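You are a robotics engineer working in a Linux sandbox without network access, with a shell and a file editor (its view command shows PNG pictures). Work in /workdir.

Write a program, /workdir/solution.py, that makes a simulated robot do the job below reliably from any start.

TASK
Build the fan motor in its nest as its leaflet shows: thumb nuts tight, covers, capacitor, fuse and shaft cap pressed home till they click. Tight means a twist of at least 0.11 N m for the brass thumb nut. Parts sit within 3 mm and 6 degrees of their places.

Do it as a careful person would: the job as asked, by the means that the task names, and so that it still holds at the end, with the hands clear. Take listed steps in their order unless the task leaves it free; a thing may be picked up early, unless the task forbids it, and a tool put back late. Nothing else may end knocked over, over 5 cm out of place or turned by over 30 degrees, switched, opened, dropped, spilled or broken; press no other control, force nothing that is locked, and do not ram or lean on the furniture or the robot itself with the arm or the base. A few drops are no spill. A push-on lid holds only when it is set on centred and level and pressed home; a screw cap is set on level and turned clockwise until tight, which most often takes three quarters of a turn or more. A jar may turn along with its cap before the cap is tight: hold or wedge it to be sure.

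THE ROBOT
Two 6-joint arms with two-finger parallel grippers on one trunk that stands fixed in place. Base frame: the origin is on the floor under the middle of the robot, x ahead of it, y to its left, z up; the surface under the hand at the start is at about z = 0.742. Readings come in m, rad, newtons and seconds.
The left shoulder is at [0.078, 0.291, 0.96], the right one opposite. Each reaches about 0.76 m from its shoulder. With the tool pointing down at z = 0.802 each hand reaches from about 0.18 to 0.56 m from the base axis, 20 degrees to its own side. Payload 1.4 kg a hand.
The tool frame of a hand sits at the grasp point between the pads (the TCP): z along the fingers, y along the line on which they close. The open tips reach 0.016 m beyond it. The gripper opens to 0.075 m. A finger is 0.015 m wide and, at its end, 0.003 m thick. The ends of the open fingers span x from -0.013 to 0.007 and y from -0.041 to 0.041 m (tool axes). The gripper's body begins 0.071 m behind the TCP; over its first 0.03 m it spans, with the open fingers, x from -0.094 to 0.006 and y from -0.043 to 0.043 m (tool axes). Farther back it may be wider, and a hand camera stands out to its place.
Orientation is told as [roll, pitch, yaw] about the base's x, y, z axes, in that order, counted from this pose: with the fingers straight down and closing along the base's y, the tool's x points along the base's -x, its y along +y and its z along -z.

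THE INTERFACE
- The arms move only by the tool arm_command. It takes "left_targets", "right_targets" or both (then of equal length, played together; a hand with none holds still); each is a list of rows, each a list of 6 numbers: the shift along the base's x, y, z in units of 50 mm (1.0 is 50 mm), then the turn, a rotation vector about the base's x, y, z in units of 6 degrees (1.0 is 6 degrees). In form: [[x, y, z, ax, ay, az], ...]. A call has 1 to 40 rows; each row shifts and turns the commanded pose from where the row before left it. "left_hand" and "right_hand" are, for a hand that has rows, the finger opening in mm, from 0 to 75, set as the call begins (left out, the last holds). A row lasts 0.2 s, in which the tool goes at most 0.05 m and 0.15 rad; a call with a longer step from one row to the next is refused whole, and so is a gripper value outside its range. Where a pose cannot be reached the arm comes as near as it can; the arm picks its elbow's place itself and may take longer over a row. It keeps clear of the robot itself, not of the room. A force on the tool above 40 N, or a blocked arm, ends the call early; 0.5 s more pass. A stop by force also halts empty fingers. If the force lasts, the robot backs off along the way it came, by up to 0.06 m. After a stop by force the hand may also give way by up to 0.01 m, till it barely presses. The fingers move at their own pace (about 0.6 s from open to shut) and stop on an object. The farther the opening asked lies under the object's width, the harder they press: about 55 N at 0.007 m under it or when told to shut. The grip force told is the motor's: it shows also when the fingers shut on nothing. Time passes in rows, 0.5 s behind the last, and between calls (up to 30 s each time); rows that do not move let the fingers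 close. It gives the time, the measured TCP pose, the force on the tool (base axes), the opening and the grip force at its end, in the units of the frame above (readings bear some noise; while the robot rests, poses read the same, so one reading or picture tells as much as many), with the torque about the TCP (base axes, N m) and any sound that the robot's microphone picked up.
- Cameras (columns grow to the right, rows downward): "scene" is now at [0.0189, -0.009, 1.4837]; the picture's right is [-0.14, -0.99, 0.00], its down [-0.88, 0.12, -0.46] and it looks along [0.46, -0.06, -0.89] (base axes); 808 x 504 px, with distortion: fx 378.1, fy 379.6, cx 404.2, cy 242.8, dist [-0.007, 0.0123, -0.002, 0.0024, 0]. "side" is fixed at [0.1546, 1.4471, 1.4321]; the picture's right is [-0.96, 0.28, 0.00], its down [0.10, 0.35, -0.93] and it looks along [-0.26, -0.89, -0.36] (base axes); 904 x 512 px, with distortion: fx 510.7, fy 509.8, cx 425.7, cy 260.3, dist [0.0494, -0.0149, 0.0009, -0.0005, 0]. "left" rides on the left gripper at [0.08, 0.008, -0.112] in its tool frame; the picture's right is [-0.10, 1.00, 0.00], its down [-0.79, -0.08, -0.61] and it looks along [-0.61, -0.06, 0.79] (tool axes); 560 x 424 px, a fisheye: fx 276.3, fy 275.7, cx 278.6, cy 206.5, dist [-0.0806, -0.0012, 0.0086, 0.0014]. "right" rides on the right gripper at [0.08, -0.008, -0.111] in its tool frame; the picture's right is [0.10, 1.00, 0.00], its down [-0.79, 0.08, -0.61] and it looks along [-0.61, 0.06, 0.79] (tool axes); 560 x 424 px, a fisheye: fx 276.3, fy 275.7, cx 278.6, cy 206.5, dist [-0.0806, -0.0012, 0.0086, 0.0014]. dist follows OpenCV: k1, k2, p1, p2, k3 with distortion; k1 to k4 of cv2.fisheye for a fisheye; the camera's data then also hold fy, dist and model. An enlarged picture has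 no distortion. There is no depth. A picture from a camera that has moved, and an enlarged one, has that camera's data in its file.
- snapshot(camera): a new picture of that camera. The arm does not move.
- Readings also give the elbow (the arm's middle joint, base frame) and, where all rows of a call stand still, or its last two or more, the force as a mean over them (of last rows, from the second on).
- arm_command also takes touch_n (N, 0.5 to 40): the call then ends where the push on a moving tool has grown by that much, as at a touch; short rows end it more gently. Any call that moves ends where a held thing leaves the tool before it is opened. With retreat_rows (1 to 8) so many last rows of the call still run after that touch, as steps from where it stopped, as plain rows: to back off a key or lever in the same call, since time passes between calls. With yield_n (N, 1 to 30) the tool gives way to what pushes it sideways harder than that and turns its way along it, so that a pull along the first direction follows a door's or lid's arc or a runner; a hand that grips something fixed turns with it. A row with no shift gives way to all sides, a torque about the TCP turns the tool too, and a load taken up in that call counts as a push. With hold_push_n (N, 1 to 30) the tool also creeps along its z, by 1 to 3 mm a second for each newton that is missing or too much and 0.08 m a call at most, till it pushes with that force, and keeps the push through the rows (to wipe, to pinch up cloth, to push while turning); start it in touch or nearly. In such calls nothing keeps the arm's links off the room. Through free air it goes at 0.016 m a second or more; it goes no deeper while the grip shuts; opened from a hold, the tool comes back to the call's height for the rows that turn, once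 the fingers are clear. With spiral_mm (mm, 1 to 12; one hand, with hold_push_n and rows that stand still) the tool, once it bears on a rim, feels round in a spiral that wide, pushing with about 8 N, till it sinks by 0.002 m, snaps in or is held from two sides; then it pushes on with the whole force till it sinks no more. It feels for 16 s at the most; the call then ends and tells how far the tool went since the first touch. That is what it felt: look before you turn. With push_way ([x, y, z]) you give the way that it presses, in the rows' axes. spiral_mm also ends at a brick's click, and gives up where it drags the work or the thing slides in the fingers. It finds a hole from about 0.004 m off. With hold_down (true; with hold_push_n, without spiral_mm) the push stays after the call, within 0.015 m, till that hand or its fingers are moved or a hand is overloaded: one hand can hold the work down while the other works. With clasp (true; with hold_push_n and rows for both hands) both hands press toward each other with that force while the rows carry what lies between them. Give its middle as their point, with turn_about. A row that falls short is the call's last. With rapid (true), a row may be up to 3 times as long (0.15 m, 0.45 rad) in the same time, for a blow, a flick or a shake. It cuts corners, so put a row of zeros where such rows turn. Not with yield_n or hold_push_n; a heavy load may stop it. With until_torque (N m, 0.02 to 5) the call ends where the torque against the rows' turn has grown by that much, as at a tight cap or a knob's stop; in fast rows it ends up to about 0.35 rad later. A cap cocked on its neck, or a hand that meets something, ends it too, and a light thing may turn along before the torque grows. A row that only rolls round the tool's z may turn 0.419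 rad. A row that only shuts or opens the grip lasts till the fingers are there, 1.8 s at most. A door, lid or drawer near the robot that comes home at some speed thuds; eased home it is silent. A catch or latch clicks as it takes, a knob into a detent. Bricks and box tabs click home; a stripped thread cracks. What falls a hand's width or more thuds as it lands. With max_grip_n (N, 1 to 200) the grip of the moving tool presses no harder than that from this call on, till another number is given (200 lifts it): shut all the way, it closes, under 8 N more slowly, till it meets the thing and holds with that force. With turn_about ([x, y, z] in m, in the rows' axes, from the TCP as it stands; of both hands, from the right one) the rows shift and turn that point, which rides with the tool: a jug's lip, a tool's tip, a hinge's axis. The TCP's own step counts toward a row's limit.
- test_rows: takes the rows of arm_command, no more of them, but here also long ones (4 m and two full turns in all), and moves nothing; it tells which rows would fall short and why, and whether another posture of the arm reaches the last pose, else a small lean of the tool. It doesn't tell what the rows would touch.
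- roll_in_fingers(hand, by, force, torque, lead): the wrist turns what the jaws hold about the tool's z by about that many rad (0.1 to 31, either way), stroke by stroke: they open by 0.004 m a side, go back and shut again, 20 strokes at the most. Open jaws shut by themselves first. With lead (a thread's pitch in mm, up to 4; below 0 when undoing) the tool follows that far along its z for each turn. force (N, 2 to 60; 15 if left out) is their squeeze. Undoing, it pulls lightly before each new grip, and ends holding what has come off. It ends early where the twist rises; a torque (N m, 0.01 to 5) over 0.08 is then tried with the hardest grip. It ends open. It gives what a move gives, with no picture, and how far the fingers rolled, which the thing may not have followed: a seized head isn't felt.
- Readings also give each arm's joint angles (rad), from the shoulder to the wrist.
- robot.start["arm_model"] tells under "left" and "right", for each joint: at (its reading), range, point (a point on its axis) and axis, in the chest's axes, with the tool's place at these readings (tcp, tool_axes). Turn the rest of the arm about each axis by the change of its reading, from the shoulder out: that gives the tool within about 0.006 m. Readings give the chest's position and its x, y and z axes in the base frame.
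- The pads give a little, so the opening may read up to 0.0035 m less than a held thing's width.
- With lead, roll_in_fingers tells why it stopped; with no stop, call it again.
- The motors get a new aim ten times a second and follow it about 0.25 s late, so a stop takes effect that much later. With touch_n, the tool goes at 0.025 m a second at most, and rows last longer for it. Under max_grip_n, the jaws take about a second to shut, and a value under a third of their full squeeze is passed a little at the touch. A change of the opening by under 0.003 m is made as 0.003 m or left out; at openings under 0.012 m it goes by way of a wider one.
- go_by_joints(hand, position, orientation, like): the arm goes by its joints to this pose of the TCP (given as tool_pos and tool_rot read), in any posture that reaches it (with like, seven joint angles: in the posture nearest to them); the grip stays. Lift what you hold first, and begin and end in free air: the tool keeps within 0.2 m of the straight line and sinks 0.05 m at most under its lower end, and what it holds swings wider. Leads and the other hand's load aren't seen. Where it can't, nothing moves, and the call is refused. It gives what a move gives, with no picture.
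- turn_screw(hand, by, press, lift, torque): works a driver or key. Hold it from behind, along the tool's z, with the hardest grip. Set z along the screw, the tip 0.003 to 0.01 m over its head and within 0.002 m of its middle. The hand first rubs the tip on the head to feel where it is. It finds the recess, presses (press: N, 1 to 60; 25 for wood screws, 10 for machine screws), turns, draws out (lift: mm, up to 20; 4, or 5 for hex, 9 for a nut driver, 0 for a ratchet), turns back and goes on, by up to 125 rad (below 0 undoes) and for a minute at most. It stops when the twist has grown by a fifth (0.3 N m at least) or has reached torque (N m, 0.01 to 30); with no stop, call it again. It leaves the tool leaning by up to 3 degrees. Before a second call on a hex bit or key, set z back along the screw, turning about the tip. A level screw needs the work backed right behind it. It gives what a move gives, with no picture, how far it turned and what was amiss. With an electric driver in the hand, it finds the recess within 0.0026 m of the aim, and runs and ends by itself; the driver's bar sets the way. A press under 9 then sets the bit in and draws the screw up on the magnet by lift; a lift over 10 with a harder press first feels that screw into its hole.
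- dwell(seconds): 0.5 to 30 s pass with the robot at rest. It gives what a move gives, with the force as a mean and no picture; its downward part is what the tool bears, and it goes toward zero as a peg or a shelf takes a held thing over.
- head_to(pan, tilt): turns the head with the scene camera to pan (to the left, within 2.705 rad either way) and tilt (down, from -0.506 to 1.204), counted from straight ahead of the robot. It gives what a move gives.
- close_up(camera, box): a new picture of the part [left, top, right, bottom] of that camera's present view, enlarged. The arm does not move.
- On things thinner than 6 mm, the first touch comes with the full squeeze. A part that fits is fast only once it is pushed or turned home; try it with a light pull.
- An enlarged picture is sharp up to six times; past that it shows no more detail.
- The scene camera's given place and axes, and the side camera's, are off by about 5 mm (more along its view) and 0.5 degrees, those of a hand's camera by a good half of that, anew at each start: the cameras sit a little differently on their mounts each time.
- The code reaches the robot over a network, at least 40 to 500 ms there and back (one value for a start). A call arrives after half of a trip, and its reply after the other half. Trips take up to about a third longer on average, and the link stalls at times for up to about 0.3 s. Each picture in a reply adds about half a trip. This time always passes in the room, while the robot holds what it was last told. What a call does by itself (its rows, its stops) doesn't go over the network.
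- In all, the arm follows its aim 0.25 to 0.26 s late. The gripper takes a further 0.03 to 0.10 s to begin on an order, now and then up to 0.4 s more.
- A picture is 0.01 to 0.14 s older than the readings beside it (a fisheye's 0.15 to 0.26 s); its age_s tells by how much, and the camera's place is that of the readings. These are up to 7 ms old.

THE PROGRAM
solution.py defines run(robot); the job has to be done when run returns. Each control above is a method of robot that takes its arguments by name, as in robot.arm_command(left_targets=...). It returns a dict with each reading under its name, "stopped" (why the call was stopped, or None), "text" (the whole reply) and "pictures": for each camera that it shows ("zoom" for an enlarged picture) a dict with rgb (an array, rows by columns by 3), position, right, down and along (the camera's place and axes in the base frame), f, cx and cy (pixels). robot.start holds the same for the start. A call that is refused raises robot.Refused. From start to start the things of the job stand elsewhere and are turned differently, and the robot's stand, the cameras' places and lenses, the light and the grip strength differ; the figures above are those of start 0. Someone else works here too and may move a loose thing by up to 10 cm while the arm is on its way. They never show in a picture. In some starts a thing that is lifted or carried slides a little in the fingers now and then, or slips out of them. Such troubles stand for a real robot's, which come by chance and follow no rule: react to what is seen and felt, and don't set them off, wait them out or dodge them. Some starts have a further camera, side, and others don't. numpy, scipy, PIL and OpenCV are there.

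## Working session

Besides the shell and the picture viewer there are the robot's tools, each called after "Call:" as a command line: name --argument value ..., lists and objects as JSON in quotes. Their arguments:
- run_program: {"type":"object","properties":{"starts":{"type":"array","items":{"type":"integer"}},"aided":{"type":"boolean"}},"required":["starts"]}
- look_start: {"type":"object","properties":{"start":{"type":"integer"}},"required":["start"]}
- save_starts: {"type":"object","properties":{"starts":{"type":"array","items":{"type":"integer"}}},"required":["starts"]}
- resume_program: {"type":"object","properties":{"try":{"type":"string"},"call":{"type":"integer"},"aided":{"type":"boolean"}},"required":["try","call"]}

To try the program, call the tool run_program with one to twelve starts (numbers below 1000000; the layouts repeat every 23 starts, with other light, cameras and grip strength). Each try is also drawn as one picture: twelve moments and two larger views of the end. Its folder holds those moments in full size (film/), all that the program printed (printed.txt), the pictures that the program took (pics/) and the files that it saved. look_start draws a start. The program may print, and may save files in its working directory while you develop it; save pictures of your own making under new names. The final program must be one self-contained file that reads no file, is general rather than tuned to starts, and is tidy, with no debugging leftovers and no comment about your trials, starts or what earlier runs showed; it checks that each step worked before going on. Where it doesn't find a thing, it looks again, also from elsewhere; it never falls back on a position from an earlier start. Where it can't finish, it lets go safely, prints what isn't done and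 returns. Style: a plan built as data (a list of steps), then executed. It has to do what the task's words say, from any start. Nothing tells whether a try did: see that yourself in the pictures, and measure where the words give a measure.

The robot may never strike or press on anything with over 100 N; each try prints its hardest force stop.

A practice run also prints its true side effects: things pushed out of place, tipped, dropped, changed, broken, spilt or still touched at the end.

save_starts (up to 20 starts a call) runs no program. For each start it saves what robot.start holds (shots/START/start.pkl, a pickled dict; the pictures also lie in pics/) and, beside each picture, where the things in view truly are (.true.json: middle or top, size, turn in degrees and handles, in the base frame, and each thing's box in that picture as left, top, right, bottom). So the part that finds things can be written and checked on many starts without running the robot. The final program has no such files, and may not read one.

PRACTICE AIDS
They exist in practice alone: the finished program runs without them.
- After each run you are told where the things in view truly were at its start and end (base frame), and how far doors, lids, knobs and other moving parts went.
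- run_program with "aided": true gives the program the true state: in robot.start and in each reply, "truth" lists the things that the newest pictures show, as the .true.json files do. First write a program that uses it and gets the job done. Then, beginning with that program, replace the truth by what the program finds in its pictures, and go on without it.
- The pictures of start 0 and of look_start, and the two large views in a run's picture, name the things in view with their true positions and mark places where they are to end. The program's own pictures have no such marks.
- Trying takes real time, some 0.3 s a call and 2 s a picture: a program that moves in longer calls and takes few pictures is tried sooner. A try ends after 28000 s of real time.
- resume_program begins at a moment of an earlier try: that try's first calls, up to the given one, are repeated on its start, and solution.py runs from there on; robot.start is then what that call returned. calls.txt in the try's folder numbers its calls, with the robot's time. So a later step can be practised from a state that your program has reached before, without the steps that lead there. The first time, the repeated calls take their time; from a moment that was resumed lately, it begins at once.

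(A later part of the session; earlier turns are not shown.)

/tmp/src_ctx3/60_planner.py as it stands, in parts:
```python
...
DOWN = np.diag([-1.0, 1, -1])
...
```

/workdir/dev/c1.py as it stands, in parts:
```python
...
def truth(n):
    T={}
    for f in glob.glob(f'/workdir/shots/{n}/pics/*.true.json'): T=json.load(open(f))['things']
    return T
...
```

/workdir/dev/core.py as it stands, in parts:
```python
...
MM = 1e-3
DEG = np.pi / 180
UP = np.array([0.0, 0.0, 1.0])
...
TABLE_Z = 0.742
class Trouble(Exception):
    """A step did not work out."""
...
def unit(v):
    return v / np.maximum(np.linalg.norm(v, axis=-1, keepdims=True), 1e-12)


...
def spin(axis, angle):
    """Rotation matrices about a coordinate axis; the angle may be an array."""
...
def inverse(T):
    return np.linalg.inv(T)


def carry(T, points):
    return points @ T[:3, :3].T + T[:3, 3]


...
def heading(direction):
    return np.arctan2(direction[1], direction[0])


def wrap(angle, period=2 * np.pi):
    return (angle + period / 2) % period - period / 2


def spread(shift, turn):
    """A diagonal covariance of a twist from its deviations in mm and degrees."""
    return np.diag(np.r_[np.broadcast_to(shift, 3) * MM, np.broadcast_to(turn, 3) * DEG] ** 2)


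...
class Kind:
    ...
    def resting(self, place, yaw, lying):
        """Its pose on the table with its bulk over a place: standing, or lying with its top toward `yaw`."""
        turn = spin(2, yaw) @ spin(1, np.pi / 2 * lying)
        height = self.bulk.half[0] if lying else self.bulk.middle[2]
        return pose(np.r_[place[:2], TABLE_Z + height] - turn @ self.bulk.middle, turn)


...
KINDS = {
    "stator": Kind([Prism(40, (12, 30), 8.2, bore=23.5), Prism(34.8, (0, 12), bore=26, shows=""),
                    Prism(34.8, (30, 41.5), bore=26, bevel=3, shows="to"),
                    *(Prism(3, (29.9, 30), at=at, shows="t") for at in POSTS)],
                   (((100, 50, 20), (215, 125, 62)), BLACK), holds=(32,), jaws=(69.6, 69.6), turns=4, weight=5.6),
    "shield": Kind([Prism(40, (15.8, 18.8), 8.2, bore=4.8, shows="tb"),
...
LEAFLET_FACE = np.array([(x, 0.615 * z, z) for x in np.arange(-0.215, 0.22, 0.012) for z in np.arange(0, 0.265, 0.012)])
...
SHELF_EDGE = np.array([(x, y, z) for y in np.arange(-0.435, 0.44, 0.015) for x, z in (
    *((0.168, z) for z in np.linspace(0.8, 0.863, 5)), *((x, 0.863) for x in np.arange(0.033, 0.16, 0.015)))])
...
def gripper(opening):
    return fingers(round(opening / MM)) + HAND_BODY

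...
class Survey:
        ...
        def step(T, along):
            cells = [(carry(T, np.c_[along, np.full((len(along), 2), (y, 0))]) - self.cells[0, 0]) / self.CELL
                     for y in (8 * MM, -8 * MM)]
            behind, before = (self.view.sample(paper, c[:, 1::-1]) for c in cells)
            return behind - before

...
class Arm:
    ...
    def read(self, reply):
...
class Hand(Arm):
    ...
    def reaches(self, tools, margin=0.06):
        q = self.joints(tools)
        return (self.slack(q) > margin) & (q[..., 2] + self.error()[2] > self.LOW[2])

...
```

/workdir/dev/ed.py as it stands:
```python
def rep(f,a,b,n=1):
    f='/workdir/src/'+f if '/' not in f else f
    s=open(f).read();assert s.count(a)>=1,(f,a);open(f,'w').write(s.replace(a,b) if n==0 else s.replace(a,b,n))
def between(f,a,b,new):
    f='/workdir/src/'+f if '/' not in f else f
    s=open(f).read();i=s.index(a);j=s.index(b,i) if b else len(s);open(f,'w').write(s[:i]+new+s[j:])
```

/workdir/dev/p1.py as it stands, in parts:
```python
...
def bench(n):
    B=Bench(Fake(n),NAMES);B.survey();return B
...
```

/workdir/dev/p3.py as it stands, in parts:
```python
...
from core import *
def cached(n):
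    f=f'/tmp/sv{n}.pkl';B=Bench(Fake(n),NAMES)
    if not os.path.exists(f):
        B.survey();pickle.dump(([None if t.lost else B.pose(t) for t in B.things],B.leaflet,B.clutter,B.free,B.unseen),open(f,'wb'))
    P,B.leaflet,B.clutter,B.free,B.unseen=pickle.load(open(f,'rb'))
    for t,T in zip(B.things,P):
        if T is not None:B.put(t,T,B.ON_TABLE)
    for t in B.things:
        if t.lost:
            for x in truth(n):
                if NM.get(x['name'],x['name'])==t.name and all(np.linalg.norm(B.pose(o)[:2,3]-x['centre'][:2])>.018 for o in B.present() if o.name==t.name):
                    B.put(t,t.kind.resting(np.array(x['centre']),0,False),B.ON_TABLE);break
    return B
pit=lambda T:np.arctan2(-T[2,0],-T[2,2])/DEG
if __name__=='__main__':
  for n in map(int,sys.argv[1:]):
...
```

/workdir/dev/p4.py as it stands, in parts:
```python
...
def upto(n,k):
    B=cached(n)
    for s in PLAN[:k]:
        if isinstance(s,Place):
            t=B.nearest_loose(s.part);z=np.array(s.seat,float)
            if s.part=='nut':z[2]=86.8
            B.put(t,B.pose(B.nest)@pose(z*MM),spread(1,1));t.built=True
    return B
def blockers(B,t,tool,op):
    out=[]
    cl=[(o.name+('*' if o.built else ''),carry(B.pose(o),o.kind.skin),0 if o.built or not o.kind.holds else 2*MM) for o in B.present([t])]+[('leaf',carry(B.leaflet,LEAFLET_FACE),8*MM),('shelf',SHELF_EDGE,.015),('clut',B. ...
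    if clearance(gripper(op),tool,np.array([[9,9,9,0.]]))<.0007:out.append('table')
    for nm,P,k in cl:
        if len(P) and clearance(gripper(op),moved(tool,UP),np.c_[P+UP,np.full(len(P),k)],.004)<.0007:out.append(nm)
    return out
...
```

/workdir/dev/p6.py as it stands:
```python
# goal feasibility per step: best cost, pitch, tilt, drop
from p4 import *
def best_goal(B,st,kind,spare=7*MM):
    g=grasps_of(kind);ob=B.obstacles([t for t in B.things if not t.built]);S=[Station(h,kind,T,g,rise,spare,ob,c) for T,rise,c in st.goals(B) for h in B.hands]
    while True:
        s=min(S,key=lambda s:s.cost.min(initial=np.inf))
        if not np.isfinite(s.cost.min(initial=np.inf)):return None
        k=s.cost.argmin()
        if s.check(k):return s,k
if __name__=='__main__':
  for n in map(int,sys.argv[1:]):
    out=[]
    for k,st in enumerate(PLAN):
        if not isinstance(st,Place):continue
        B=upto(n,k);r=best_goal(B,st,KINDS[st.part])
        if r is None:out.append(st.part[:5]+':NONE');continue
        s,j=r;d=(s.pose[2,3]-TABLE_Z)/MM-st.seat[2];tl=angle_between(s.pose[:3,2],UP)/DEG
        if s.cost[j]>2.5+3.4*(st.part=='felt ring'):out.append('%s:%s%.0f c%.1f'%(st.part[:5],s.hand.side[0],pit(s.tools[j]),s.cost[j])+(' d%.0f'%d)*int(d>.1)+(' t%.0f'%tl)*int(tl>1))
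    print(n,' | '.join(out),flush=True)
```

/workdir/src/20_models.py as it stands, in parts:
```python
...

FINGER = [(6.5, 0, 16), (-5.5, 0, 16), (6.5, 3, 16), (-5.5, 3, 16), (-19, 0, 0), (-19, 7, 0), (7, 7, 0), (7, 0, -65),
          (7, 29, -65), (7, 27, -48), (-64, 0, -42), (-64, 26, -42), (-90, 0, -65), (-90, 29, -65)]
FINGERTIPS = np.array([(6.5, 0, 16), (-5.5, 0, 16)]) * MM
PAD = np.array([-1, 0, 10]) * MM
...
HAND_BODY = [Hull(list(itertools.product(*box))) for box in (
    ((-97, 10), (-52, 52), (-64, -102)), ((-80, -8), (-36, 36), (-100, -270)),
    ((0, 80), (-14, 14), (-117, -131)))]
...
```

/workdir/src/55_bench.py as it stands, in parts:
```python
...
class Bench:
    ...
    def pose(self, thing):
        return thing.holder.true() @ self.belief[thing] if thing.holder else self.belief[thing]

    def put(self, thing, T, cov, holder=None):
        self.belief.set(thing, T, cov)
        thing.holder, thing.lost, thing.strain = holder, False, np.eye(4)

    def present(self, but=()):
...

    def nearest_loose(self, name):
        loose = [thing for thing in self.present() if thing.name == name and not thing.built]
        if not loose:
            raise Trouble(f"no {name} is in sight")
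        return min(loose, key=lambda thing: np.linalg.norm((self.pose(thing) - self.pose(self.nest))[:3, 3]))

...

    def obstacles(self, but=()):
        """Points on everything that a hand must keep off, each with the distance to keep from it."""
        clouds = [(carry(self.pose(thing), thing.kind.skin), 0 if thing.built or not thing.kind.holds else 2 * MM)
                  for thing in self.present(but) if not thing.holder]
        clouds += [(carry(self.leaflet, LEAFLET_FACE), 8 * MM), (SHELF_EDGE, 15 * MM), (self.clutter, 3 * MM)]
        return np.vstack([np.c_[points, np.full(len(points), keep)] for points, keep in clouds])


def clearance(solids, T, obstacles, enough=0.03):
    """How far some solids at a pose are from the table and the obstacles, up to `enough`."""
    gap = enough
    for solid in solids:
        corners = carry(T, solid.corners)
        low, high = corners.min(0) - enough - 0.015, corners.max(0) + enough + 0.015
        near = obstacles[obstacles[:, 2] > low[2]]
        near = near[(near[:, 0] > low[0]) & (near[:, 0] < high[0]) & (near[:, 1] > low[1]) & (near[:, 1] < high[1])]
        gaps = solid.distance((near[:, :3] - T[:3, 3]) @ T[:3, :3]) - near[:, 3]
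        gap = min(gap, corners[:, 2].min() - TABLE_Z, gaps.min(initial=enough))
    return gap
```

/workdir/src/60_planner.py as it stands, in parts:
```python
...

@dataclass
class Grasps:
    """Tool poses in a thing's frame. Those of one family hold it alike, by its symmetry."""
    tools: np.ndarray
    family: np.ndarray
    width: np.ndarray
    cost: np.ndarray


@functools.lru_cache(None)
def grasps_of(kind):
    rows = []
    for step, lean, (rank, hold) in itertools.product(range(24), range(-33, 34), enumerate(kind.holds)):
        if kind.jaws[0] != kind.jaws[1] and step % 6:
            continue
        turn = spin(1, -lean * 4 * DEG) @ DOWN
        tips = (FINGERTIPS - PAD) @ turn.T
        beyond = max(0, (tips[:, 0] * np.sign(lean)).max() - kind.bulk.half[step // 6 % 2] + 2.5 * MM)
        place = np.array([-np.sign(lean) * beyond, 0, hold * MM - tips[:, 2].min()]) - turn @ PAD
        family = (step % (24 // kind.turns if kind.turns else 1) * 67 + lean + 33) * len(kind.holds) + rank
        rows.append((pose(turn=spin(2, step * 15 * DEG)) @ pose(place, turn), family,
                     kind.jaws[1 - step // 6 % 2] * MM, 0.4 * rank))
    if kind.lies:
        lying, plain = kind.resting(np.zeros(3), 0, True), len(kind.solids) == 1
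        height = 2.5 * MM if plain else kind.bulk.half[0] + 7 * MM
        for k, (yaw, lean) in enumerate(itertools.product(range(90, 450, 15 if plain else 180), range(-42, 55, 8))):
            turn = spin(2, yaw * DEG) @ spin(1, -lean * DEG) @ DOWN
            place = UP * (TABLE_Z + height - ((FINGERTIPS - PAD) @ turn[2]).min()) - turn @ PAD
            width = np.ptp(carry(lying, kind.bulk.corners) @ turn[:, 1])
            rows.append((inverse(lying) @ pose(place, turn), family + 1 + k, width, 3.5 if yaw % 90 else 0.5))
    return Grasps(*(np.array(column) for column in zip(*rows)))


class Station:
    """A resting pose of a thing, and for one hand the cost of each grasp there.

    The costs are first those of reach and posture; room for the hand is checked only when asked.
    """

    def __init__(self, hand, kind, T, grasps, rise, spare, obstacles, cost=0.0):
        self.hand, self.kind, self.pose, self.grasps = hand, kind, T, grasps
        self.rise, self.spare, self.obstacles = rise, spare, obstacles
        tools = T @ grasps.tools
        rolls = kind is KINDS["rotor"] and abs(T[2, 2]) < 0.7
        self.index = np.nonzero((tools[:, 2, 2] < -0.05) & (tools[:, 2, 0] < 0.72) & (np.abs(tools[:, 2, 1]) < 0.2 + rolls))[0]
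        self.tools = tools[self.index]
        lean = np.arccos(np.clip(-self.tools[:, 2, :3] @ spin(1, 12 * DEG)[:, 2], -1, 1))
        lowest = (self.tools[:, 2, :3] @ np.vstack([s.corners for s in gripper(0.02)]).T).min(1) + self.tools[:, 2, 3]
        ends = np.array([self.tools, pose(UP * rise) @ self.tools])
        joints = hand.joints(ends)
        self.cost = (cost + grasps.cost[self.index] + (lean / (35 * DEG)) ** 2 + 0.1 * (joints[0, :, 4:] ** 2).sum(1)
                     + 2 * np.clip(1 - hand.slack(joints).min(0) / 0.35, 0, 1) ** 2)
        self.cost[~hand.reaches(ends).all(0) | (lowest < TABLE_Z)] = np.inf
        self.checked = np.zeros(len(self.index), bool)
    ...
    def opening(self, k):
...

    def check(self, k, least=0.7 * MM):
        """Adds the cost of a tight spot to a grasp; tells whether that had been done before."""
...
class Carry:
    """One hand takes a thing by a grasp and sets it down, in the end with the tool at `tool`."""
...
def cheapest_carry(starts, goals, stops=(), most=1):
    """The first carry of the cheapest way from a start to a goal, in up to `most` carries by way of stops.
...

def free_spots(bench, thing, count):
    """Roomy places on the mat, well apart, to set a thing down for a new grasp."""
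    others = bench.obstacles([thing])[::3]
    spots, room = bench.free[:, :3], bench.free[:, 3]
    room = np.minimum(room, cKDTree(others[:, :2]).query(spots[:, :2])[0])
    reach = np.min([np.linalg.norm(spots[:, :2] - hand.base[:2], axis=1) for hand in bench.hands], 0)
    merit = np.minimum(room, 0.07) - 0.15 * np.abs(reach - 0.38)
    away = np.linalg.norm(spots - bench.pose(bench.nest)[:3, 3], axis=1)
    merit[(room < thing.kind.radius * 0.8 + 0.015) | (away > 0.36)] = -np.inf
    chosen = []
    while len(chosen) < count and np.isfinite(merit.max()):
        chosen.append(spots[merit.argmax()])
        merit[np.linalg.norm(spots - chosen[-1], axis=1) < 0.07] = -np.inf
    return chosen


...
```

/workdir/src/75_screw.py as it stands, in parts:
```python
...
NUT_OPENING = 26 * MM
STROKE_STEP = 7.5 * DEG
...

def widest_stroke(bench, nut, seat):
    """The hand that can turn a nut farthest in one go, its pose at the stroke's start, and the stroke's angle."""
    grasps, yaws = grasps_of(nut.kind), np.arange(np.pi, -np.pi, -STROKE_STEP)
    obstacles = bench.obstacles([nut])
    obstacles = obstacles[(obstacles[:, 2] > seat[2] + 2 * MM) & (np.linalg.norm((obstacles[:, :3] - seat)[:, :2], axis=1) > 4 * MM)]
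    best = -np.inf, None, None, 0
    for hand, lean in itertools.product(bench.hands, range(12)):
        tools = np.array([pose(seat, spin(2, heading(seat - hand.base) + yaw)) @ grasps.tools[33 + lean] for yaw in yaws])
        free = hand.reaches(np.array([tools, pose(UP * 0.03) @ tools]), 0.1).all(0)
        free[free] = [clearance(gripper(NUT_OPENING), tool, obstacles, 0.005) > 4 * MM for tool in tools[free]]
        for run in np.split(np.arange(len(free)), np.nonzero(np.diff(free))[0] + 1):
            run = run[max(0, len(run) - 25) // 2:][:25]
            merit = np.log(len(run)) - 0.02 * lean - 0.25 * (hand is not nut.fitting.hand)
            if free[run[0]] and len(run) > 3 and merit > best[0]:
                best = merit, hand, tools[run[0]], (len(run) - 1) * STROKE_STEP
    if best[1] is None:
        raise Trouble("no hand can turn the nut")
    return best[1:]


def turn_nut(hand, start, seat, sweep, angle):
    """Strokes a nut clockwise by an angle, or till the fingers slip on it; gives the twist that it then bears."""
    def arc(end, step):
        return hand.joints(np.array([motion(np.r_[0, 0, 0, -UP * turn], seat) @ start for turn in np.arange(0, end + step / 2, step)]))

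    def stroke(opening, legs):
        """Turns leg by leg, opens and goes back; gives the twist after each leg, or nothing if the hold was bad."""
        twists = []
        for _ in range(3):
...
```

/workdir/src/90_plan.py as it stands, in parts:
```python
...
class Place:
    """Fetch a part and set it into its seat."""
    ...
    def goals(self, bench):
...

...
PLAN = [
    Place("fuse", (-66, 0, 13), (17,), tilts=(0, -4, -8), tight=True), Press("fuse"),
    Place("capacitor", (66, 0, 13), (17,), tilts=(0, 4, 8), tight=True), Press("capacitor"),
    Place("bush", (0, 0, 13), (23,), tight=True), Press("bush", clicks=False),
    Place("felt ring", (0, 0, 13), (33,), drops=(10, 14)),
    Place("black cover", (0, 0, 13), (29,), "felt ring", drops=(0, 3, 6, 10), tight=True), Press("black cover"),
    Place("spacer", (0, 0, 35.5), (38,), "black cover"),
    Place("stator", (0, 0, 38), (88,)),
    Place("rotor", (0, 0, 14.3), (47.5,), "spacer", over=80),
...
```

```bash
cd /workdir; python - <<'E'
import sys;sys.path.insert(0,'dev')
from ed import *
s=open('src/60_planner.py').read()
i=s.index('def free_spots(')
s=s[:i]+'''def easiest(stations, least=0.7 * MM):
    """The station and the number of the cheapest grasp for which there is room, or None."""
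    while stations:
        best = min(stations, key=lambda station: station.best.min())
        if not np.isfinite(best.best.min()):
            break
        k = best.cost.argmin()
        if best.check(k, least):
            return best, k
    return None


def stations_at(bench, thing, obstacles, T, rise, spare, cost=0.0):
    return [Station(hand, thing.kind, T, grasps_of(thing.kind), rise, spare, obstacles, cost) for hand in bench.hands]


def starts_of(bench, thing, obstacles):
    """The places for taking a thing from where it is, with the fingers wide open or less so."""
    kind, T = thing.kind, bench.pose(thing)
    if kind.reversible and T[2, 2] < 0:
        T = bench.belief.values[thing] = T @ pose(UP * kind.height, spin(0, np.pi))
    if abs(T[2, 2]) < 0.7:
        roll = np.arctan2(-T[2, 1], -T[2, 0])
        period = 2 * np.pi / (kind.turns or 360)
        T = bench.belief.values[thing] = T @ pose(turn=spin(2, roll - wrap(roll, period)))
    return [stations_at(bench, thing, obstacles, T, 0.035, spare, cost) for spare, cost in ((14 * MM, 0), (8 * MM, 1))]


def free_spots(bench, thing, count, avoid):
    """Roomy places on the mat, well apart and off some points, to set a thing down."""
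    others = np.r_[bench.obstacles([thing])[::3, :3], np.reshape(avoid, (-1, 3))]
    spots, room = bench.free[:, :3], bench.free[:, 3]
    room = np.minimum(room, cKDTree(others[:, :2]).query(spots[:, :2])[0])
    reach = np.min([np.linalg.norm(spots[:, :2] - hand.base[:2], axis=1) for hand in bench.hands], 0)
    merit = np.minimum(room, 0.07) - 0.15 * np.abs(reach - 0.38)
    away = np.linalg.norm(spots - bench.pose(bench.nest)[:3, 3], axis=1)
    merit[(room < thing.kind.radius * 0.8 + 0.015) | (away > 0.36)] = -np.inf
    chosen = []
    while len(chosen) < count and np.isfinite(merit.max()):
        chosen.append(spots[merit.argmax()])
        merit[np.linalg.norm(spots - chosen[-1], axis=1) < 0.07] = -np.inf
    return chosen


def resting_places(bench, thing, lying, avoid=()):
    """Poses on the mat in which a thing can be set down; lying ones too if asked."""
    kind, places = thing.kind, []
    for spot in free_spots(bench, thing, 8, avoid):
        if kind is not KINDS["rotor"]:
            yaws = np.arange(0, 2 * np.pi / kind.turns, 15 * DEG) if kind.turns else [0]
            places += [kind.resting(spot, yaw, False) for yaw in yaws]
        if lying:
            places += [kind.resting(spot, yaw, True) for yaw in np.arange(0, 2 * np.pi, 20 * DEG)]
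    return places


def plan_carry(bench, thing, goals):
    """How to begin bringing a thing to one of its goals: poses, each with the way down to it and a cost."""
    obstacles = bench.obstacles([thing])
    starts = starts_of(bench, thing, obstacles)
    ends = [stations_at(bench, thing, obstacles, goal, rise, 7 * MM, cost) for goal, rise, cost in goals]
    if not (easiest(sum(starts, [])) and easiest(sum(ends, []))):
        return None
    direct = cheapest_carry(starts, ends)
    if direct and direct.cost < 6:
        return direct
    rests = resting_places(bench, thing, bench.pose(thing)[2, 2] < 0.7)
    return cheapest_carry(starts, ends, [stations_at(bench, thing, obstacles, T, 0.035, 14 * MM) for T in rests], 4)


def plan_aside(bench, thing, avoid=()):
    """How to bring a thing to a roomy place on the mat."""
    obstacles = bench.obstacles([thing])
    starts = starts_of(bench, thing, obstacles)
    rests = resting_places(bench, thing, bench.pose(thing)[2, 2] < 0.7, avoid)
    if rests and easiest(sum(starts, [])):
        return cheapest_carry(starts, [stations_at(bench, thing, obstacles, T, 0.035, 14 * MM) for T in rests])
    return None


def hindrances(bench, thing, goals):
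    """The loose things that keep the hand from a thing or from its goals, and points where the hand wants to be."""
    loose = bench.loose([thing])
    for places in (lambda cloud: starts_of(bench, thing, cloud),
                   lambda cloud: [stations_at(bench, thing, cloud, goal, rise, 7 * MM, cost) for goal, rise, cost in goals]):
        hemmed, alone = (easiest(sum(places(bench.obstacles(but)), [])) for but in ([thing], [thing, *loose]))
        if alone and not hemmed:
            station, k = alone
            solids, tool = gripper(station.opening(k)), station.tools[k]
            return ([one for one in loose if clearance(solids, tool, bench.cloud(one), 0.01) < 2 * MM],
                    np.vstack([carry(tool, solid.corners) for solid in solids]))
    return [], ()


def plan_held(bench, thing, goals=()):
    """Where a thing can go as it now sits in the fingers: to one of its goals, or else onto the mat."""
    hand, kind, obstacles = thing.holder, thing.kind, bench.obstacles()
    count = kind.turns or 24
    tools = np.array([pose(turn=spin(2, 2 * np.pi * k / count)) for k in range(count)]) @ inverse(bench.belief[thing])
    grasps = Grasps(tools, np.zeros(count, int), np.full(count, hand.width + MM), np.zeros(count))
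    mat = ((rest, 0.035, 3.0 * (rest[2, 2] < 0.7)) for rest in resting_places(bench, thing, True))
    for places, final in ((goals, True), (mat, False)):
        if found := easiest([Station(hand, kind, T, grasps, rise, 6 * MM, obstacles, cost) for T, rise, cost in places], -1.5 * MM):
            station, k = found
            return Carry(hand, tools[0], grasps.width[0], station.opening(k), station.tools[k] @ bench.belief[thing],
                         station.tools[k], final, station.cost[k])
    raise Trouble(f"there is no place to put the {thing.name}")
'''
open('src/60_planner.py','w').write(s)
between('55_bench.py','    def obstacles(self, but=()):','def clearance(','''    def cloud(self, thing):
        """Points on a thing, each with the distance that a hand must keep from it."""
        points = carry(self.pose(thing), thing.kind.skin)
        return np.c_[points, np.full(len(points), 0 if thing.built or not thing.kind.holds else 2 * MM)]

    def obstacles(self, but=()):
        """Such points on everything that a hand must keep off."""
        room = (carry(self.leaflet, LEAFLET_FACE), 6 * MM), (SHELF_EDGE, 10 * MM), (self.clutter, 3 * MM)
        return np.vstack([*(self.cloud(thing) for thing in self.present(but) if not thing.holder),
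                          *(np.c_[points, np.full(len(points), keep)] for points, keep in room)])


''')
rep('55_bench.py','''    def nearest_loose(self, name):
        loose = [thing for thing in self.present() if thing.name == name and not thing.built]
''','''    def loose(self, but=()):
        return [thing for thing in self.present(but) if thing.kind.holds and not thing.built]

    def nearest_loose(self, name):
        loose = [thing for thing in self.loose() if thing.name == name]
''')
between('75_screw.py','def widest_stroke(','def turn_nut(','''def widest_stroke(bench, nut, seat):
    """The hand that can turn a nut farthest in one go, its pose at the stroke's start, and the stroke's angle."""
    grasps, yaws = grasps_of(nut.kind), np.arange(np.pi, -np.pi, -STROKE_STEP / 2)
    obstacles = bench.obstacles([nut])
    obstacles = obstacles[(obstacles[:, 2] > seat[2] + 2 * MM) & (np.linalg.norm((obstacles[:, :3] - seat)[:, :2], axis=1) > 4 * MM)]
    best = -np.inf, None, None, 0
    for hand, lean in itertools.product(bench.hands, range(17)):
        tools = np.array([pose(seat, spin(2, heading(seat - hand.base) + yaw)) @ grasps.tools[33 + lean] for yaw in yaws])
        reached = hand.reaches(np.array([tools, pose(UP * 0.03) @ tools]), 0.08).all(0)
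        gaps = np.array([ok and clearance(gripper(NUT_OPENING), tool, obstacles, 0.005) for ok, tool in zip(reached, tools)])
        for least, risk in ((4 * MM, 0), (1.5 * MM, 0.4)):
            for run in np.split(np.arange(len(gaps)), np.nonzero(np.diff(gaps > least))[0] + 1):
                run = run[max(0, len(run) - 49) // 2:][:49]
                merit = np.log(len(run)) - 0.02 * lean - 0.25 * (hand is not nut.fitting.hand) - risk
                if gaps[run[0]] > least and len(run) > 4 and merit > best[0]:
                    best = merit, hand, tools[run[0]], (len(run) - 1) * STROKE_STEP / 2
    if best[1] is None:
        raise Trouble("no hand can turn the nut")
    return best[1:]


''')
rep('75_screw.py','''for turn in np.arange(0, end + step / 2, step)]))''','''for turn in np.linspace(0, end, round(end / step) + 1)]))''')
rep('90_plan.py','''@dataclass
class Press:''','''@dataclass
class Gather:
    """Bring the parts nearer that the motor would shut off once it is built up."""

    def __str__(self):
        return "gather the parts behind the nest"

    @staticmethod
    def shut_off(bench, thing):
        places = [step for step in PLAN if isinstance(step, Place)]
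        turn = max(k for k, step in enumerate(places) if step.part == thing.name)
        motor = np.vstack([carry(bench.pose(bench.nest), KINDS[step.part].skin + np.array(step.seat) * MM) for step in places[:turn + 1]])
        obstacles = np.r_[bench.obstacles(bench.loose()), np.c_[motor, np.full(len(motor), 6 * MM)]]
        return not easiest(sum(starts_of(bench, thing, obstacles), []))

    def do(self, bench):
        things = [thing for thing in bench.loose() if self.shut_off(bench, thing)]
        while moved_one := next((thing for thing in things if put_aside(bench, thing)), None):
            things.remove(moved_one)


@dataclass
class Press:''')
rep('90_plan.py','''    Place("stator", (0''','''    Gather(),
    Place("stator", (0''')
E
python dev/build.py; cd dev; python - <<'E'
s=open('p3.py').read()
i=s.index("if __name__")
s=s[:i]+'''def aside(B,t,avoid=()):
    p=plan_aside(B,t,avoid)
    if p is None:return False
    OUT.append('[%s %s%.0f c%.1f]'%(t.name,p.hand.side[0],pit(B.pose(t)@p.grasp),p.cost));B.put(t,p.tool@inverse(p.grasp),B.ON_TABLE);return True
core.put_aside=aside
OUT=[]
if __name__=='__main__':
  for n in map(int,sys.argv[1:]):
    B=cached(n);out=OUT;out.clear();T0=time.time()
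    for st in PLAN:
        if isinstance(st,Gather):
            st.do(B);out+=['STUCK:'+t.name for t in B.loose() if st.shut_off(B,t)]
        if isinstance(st,Screw):
            try:
                h,s,sw=widest_stroke(B,t,carry(B.pose(B.nest),np.array(st.seat)*MM))
                if sw<50*DEG:out.append('%s%.0f/%.0f'%(h.side[0],sw/DEG,pit(s)))
            except Trouble:out.append('NOSTROKE')
            B.put(t,B.pose(B.nest)@pose(np.array(st.seat)*MM),spread(1,1))
        if not isinstance(st,Place):continue
        seat=B.pose(B.nest)@pose(np.array(st.seat)*MM);t=B.nearest_loose(st.part);s=st.part[:5]+':';note=False
        for k in range(6):
            p=plan_carry(B,t,st.goals(B))
            if p is None:
                L,av=hindrances(B,t,st.goals(B))
                if any([aside(B,o,av) for o in L]):continue
                s+='NONE@%s'%np.round(B.pose(t)[:2,3],2);note=True;break
            s+='%s%.0f>%.0f'%(p.hand.side[0],pit(B.pose(t)@p.grasp),pit(p.tool))+'!'*int(abs(p.grasp[2,1])>.1 and abs(p.grasp[2,1])<.99)+'R'*int(abs((B.pose(t)@p.grasp)[2,1])>.2)
            if p.final:
                d=(p.goal-seat)[2,3]/MM;s+=' d%.0f'%d*int(d>.1);note|=k>2*t.kind.lies or '!' in s or 'R' in s or (st.part=='rotor' and k>0);t.fitting=p;break
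            B.put(t,p.tool@inverse(p.grasp),B.ON_TABLE);s+=','
        else:note=True;s+='LOOP'
        if note:out.append(s)
        B.put(t,seat,spread(1,1));t.built=True
        if t.fitting is None:t.fitting=B.hands[0];t.fitting.hand=t.fitting
    print(n,' '.join(out),'%.0fs'%(time.time()-T0),flush=True)
'''
open('p3.py','w').write(s)
E
cat > p3.sh <<'E'
cd /workdir/dev; (python p3.py 0 2 4 6 8 10 12 14 16 18 > /tmp/o1 2>&1 & python p3.py 1 3 5 7 9 11 13 15 17 19 > /tmp/o2 2>&1; wait); cat /tmp/o1 /tmp/o2 | sort -n
E
time bash p3.sh
```

```text
0  21s
1 shaft:r38>38!,r54>-36 12s
2 STUCK:shaft cap l26/64 shaft:NONE@[ 0.79 -0.17] 11s
3  12s
4 rotor:r-33>56R 9s
5  13s
6  11s
7 rotor:l46>-44R nut:NONE@[0.64 0.12] l22/64 shaft:l38>38!,r-34>56 9s
8 capac:r30>30!,r-30>60 STUCK:shaft cap shaft:NONE@[ 0.63 -0.09] 9s
9  16s
10 l30/64 11s
11 bush:l24>24,l16>16 rotor:r-9>76R 13s
12 bush:l28>28,r20>20 STUCK:nut l19/64 nut:NONE@[ 0.79 -0.16] 8s
13  13s
14 [felt ring l12 c2.5] bush:NONE@[0.49 0.08] STUCK:rotor STUCK:shaft cap rotor:NONE@[ 0.74 -0.07] shaft:NONE@[0.71 0.02] 11s
15 bush:l28>28,r16>16 felt :r28>28,r-16>-16 d10 15s
16 STUCK:shaft cap l30/64 shaft:NONE@[ 0.76 -0.16] 9s
17 STUCK:nut r26/60 nut:NONE@[ 0.77 -0.15] shaft:r46>46!,l-34>56 13s
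18  13s
19 l45/24 9s
real	2m5.026s
user	3m58.293s
sys	0m0.496s
```

```bash
cd /workdir
python - <<'E'
import sys;sys.path.insert(0,'dev')
from ed import *
rep('20_models.py','((-97, 10), (-52, 52), (-64, -102))','((-95, 8), (-46, 46), (-64, -102))')
rep('20_models.py','''(7, 0, -65),
          (7, 29, -65), (7, 27, -48), (-64, 0, -42), (-64, 26, -42), (-90, 0, -65), (-90, 29, -65)]''','''(7, 0, -70),
          (7, 29, -70), (7, 27, -48), (-64, 0, -42), (-64, 26, -42), (-90, 0, -65), (-90, 29, -65)]''')
between('60_planner.py','    if kind.lies:\n        lying, plain','class Station:','''    if kind.lies:
        lying = kind.resting(np.zeros(3), 0, True)
        for k, (yaw, lean) in enumerate(itertools.product((90, 270), range(-42, 55, 8))):
            rows.append((*reaching_down(kind, lying, yaw, lean, 0), 0.5))
            rows[-1] = (rows[-1][0], family + 1 + k, *rows[-1][1:])
    return Grasps(*(np.array(column) for column in zip(*rows)))


def reaching_down(kind, T, yaw, lean, roll):
    """A tool pose in a resting thing's frame that has its bulk between the fingertips, and the width there."""
    turn = spin(2, yaw * DEG) @ spin(1, -lean * DEG) @ DOWN @ spin(2, roll * DEG)
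    width = np.ptp(carry(T, kind.bulk.corners) @ turn[:, 1])
    middle = carry(T, kind.bulk.middle)
    floor = middle[2] + 7 * MM if kind is KINDS["rotor"] else TABLE_Z + 2.5 * MM
    rise = floor - ((FINGERTIPS - PAD) @ turn[2]).min() + abs(turn[2, 1]) * (width / 2 + 5 * MM) - middle[2]
    slope = unit(UP - turn[:, 1] * turn[2, 1])
    return inverse(T) @ pose(middle + slope * rise / slope[2] - turn @ PAD, turn), width


@functools.lru_cache(None)
def rough_grasps(kind, lying):
    """Grasps from any side, also askew, that are good enough to shift a small thing."""
    T, rows = kind.resting(np.zeros(3), 0, lying), []
    for yaw, lean, roll in itertools.product(range(0, 360, 15), range(-42, 63, 4), (0, 8, -8, 16, -16, 25, -25, 35, -35)):
        tool, width = reaching_down(kind, T, yaw, lean, roll)
        tilt = abs((T @ tool)[2, 1])
        rows.append((tool, len(rows), width, 12 * tilt + (1.5 if lying and yaw % 90 else 0)))
    return Grasps(*(np.array(column) for column in zip(*rows)))


''')
E
python dev/build.py; cd dev; python - <<'E'
s=open('p3.py').read()
s=s.replace('''    for t,T in zip(B.things,P):
''','''    if fix:
        pr=[(carry(T,t.kind.middle)[:2],min((np.array(x['centre'][:2]) for x in truth(n) if NM.get(x['name'],x['name'])==t.name),key=lambda c:np.linalg.norm(c-T[:2,3]),default=None)) for t,T in zip(B.things,P) if T is not None and t.name not in('rotor','capacitor')]
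        pr=np.array([np.r_[a,b] for a,b in pr if b is not None]);A=np.linalg.lstsq(np.c_[pr[:,:2],np.ones(len(pr))],pr[:,2:],rcond=None)[0];f=lambda X:np.c_[X[...,:2].reshape(-1,2),np.ones(X[...,0].size)]@A
        for T in [*P,B.leaflet]:
            if T is not None:T[:2,3]=f(T[:3,3])[0]
        for X in(B.clutter,B.free,B.unseen):X[:,:2]=f(X)
    for t,T in zip(B.things,P):
''',1).replace('def cached(n):','def cached(n,fix=True):')
open('p3.py','w').write(s)
E
cat > p8.py <<'E'
from p4 import *
for a in sys.argv[1:]:
    n,k,nm=a.split(':');n=int(n);B=upto(n,int(k));L=[t for t in B.loose() if t.name.endswith(nm)];t=max(L,key=lambda t:B.pose(t)[0,3]);ob=B.obstacles([t]);starts_of(B,t,ob);T=B.pose(t);g=rough_grasps(t.kind,bool(T[2,2]<.7))
    o=[]
    for h in B.hands:
        S=Station.__new__(Station);kk=t.kind;KINDS_r=KINDS['rotor'];KINDS['rotor']=kk if T[2,2]<.7 else KINDS_r
        S.__init__(h,t.kind,T,g,.03,.008,ob);KINDS['rotor']=KINDS_r;nr=np.isfinite(S.cost).sum();J=np.nonzero(np.isfinite(S.cost))[0];r=easiest([S])
        s='%s R%.3f n%d '%(h.side[0],np.linalg.norm((carry(T,kk.bulk.middle)-h.base)[:2]),nr)
        if r:X=S.tools[r[1]];s+='c%.1f lean%.0f tilt%.0f sw%.0f'%(S.cost[r[1]],np.degrees(np.arccos(-X[2,2])),np.degrees(np.arcsin(X[2,1])),np.degrees(wrap(heading(X[:3,1])-np.pi/2-heading(X[:3,3]-h.base))))
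        else:s+=str(Counter('+'.join(blockers(B,t,S.tools[j],S.opening(j))) for j in J[:60]).most_common(3))
        o.append(s)
    print(a,np.round(T[:2,3],3),' | '.join(o))
E
python p8.py 1:10:cap 2:10:cap 4:0:fuse 4:10:cap 7:10:cap 7:10:nut 8:10:cap 14:10:cap 16:10:cap 17:10:cap 17:10:nut 12:10:nut; python p6.py 14 11 12
```

```text
1:10:cap [ 0.646 -0.576] l R1.049 n0 [] | r R0.639 n301 c2.5 lean38 tilt0 sw1
2:10:cap [ 0.786 -0.165] l R0.851 n0 [] | r R0.729 n2 c11.9 lean58 tilt29 sw-38
4:0:fuse [ 0.619 -0.57 ] l R1.023 n0 [] | r R0.614 n451 c2.1 lean34 tilt-4 sw39
4:10:cap [ 0.627 -0.385] l R0.883 n0 [] | r R0.574 n789 c0.6 lean26 tilt-0 sw-3
7:10:cap [0.635 0.135] l R0.609 n482 [('nut', 31), ('nest*+nut', 25), ('rotor+nut', 2)] | r R0.726 n3 [('nest*+fuse*+nut', 1), ('nest*', 1), ('nest*+black cover*+spacer*+rotor', 1)]
7:10:nut [0.638 0.115] l R0.607 n211 [('nest*+shaft cap', 46), ('nest*+fuse*+shaft cap', 14)] | r R0.712 n0 []
8:10:cap [ 0.627 -0.089] l R0.693 n69 [('nest*', 43), ('nest*+stator', 9), ('nest*+black cover*+spacer*', 4)] | r R0.616 n433 c1.8 lean30 tilt0 sw6
14:10:cap [0.719 0.015] l R0.710 n23 [('nest*', 8), ('nest*+fuse*', 5), ('nest*+black cover*+spacer*+felt ring*', 2)] | r R0.720 n8 [('table+nest*', 2), ('nest*+capacitor*', 2), ('nest*+black cover*+felt ring*', 1)]
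16:10:cap [ 0.768 -0.161] l R0.839 n0 [] | r R0.724 n7 c9.1 lean58 tilt21 sw-27
17:10:cap [ 0.656 -0.042] l R0.680 n114 c3.4 lean54 tilt0 sw-27 | r R0.638 n292 c2.5 lean38 tilt0 sw9
17:10:nut [ 0.753 -0.154] l R0.828 n0 [] | r R0.709 n3 [('shield+stand', 3)]
12:10:nut [ 0.787 -0.155] l R0.858 n0 [] | r R0.741 n0 []
14 black:r60 c2.9
11 black:r60 c2.9
12 capac:r28 c6.0 t8 | black:r60 c2.9
```

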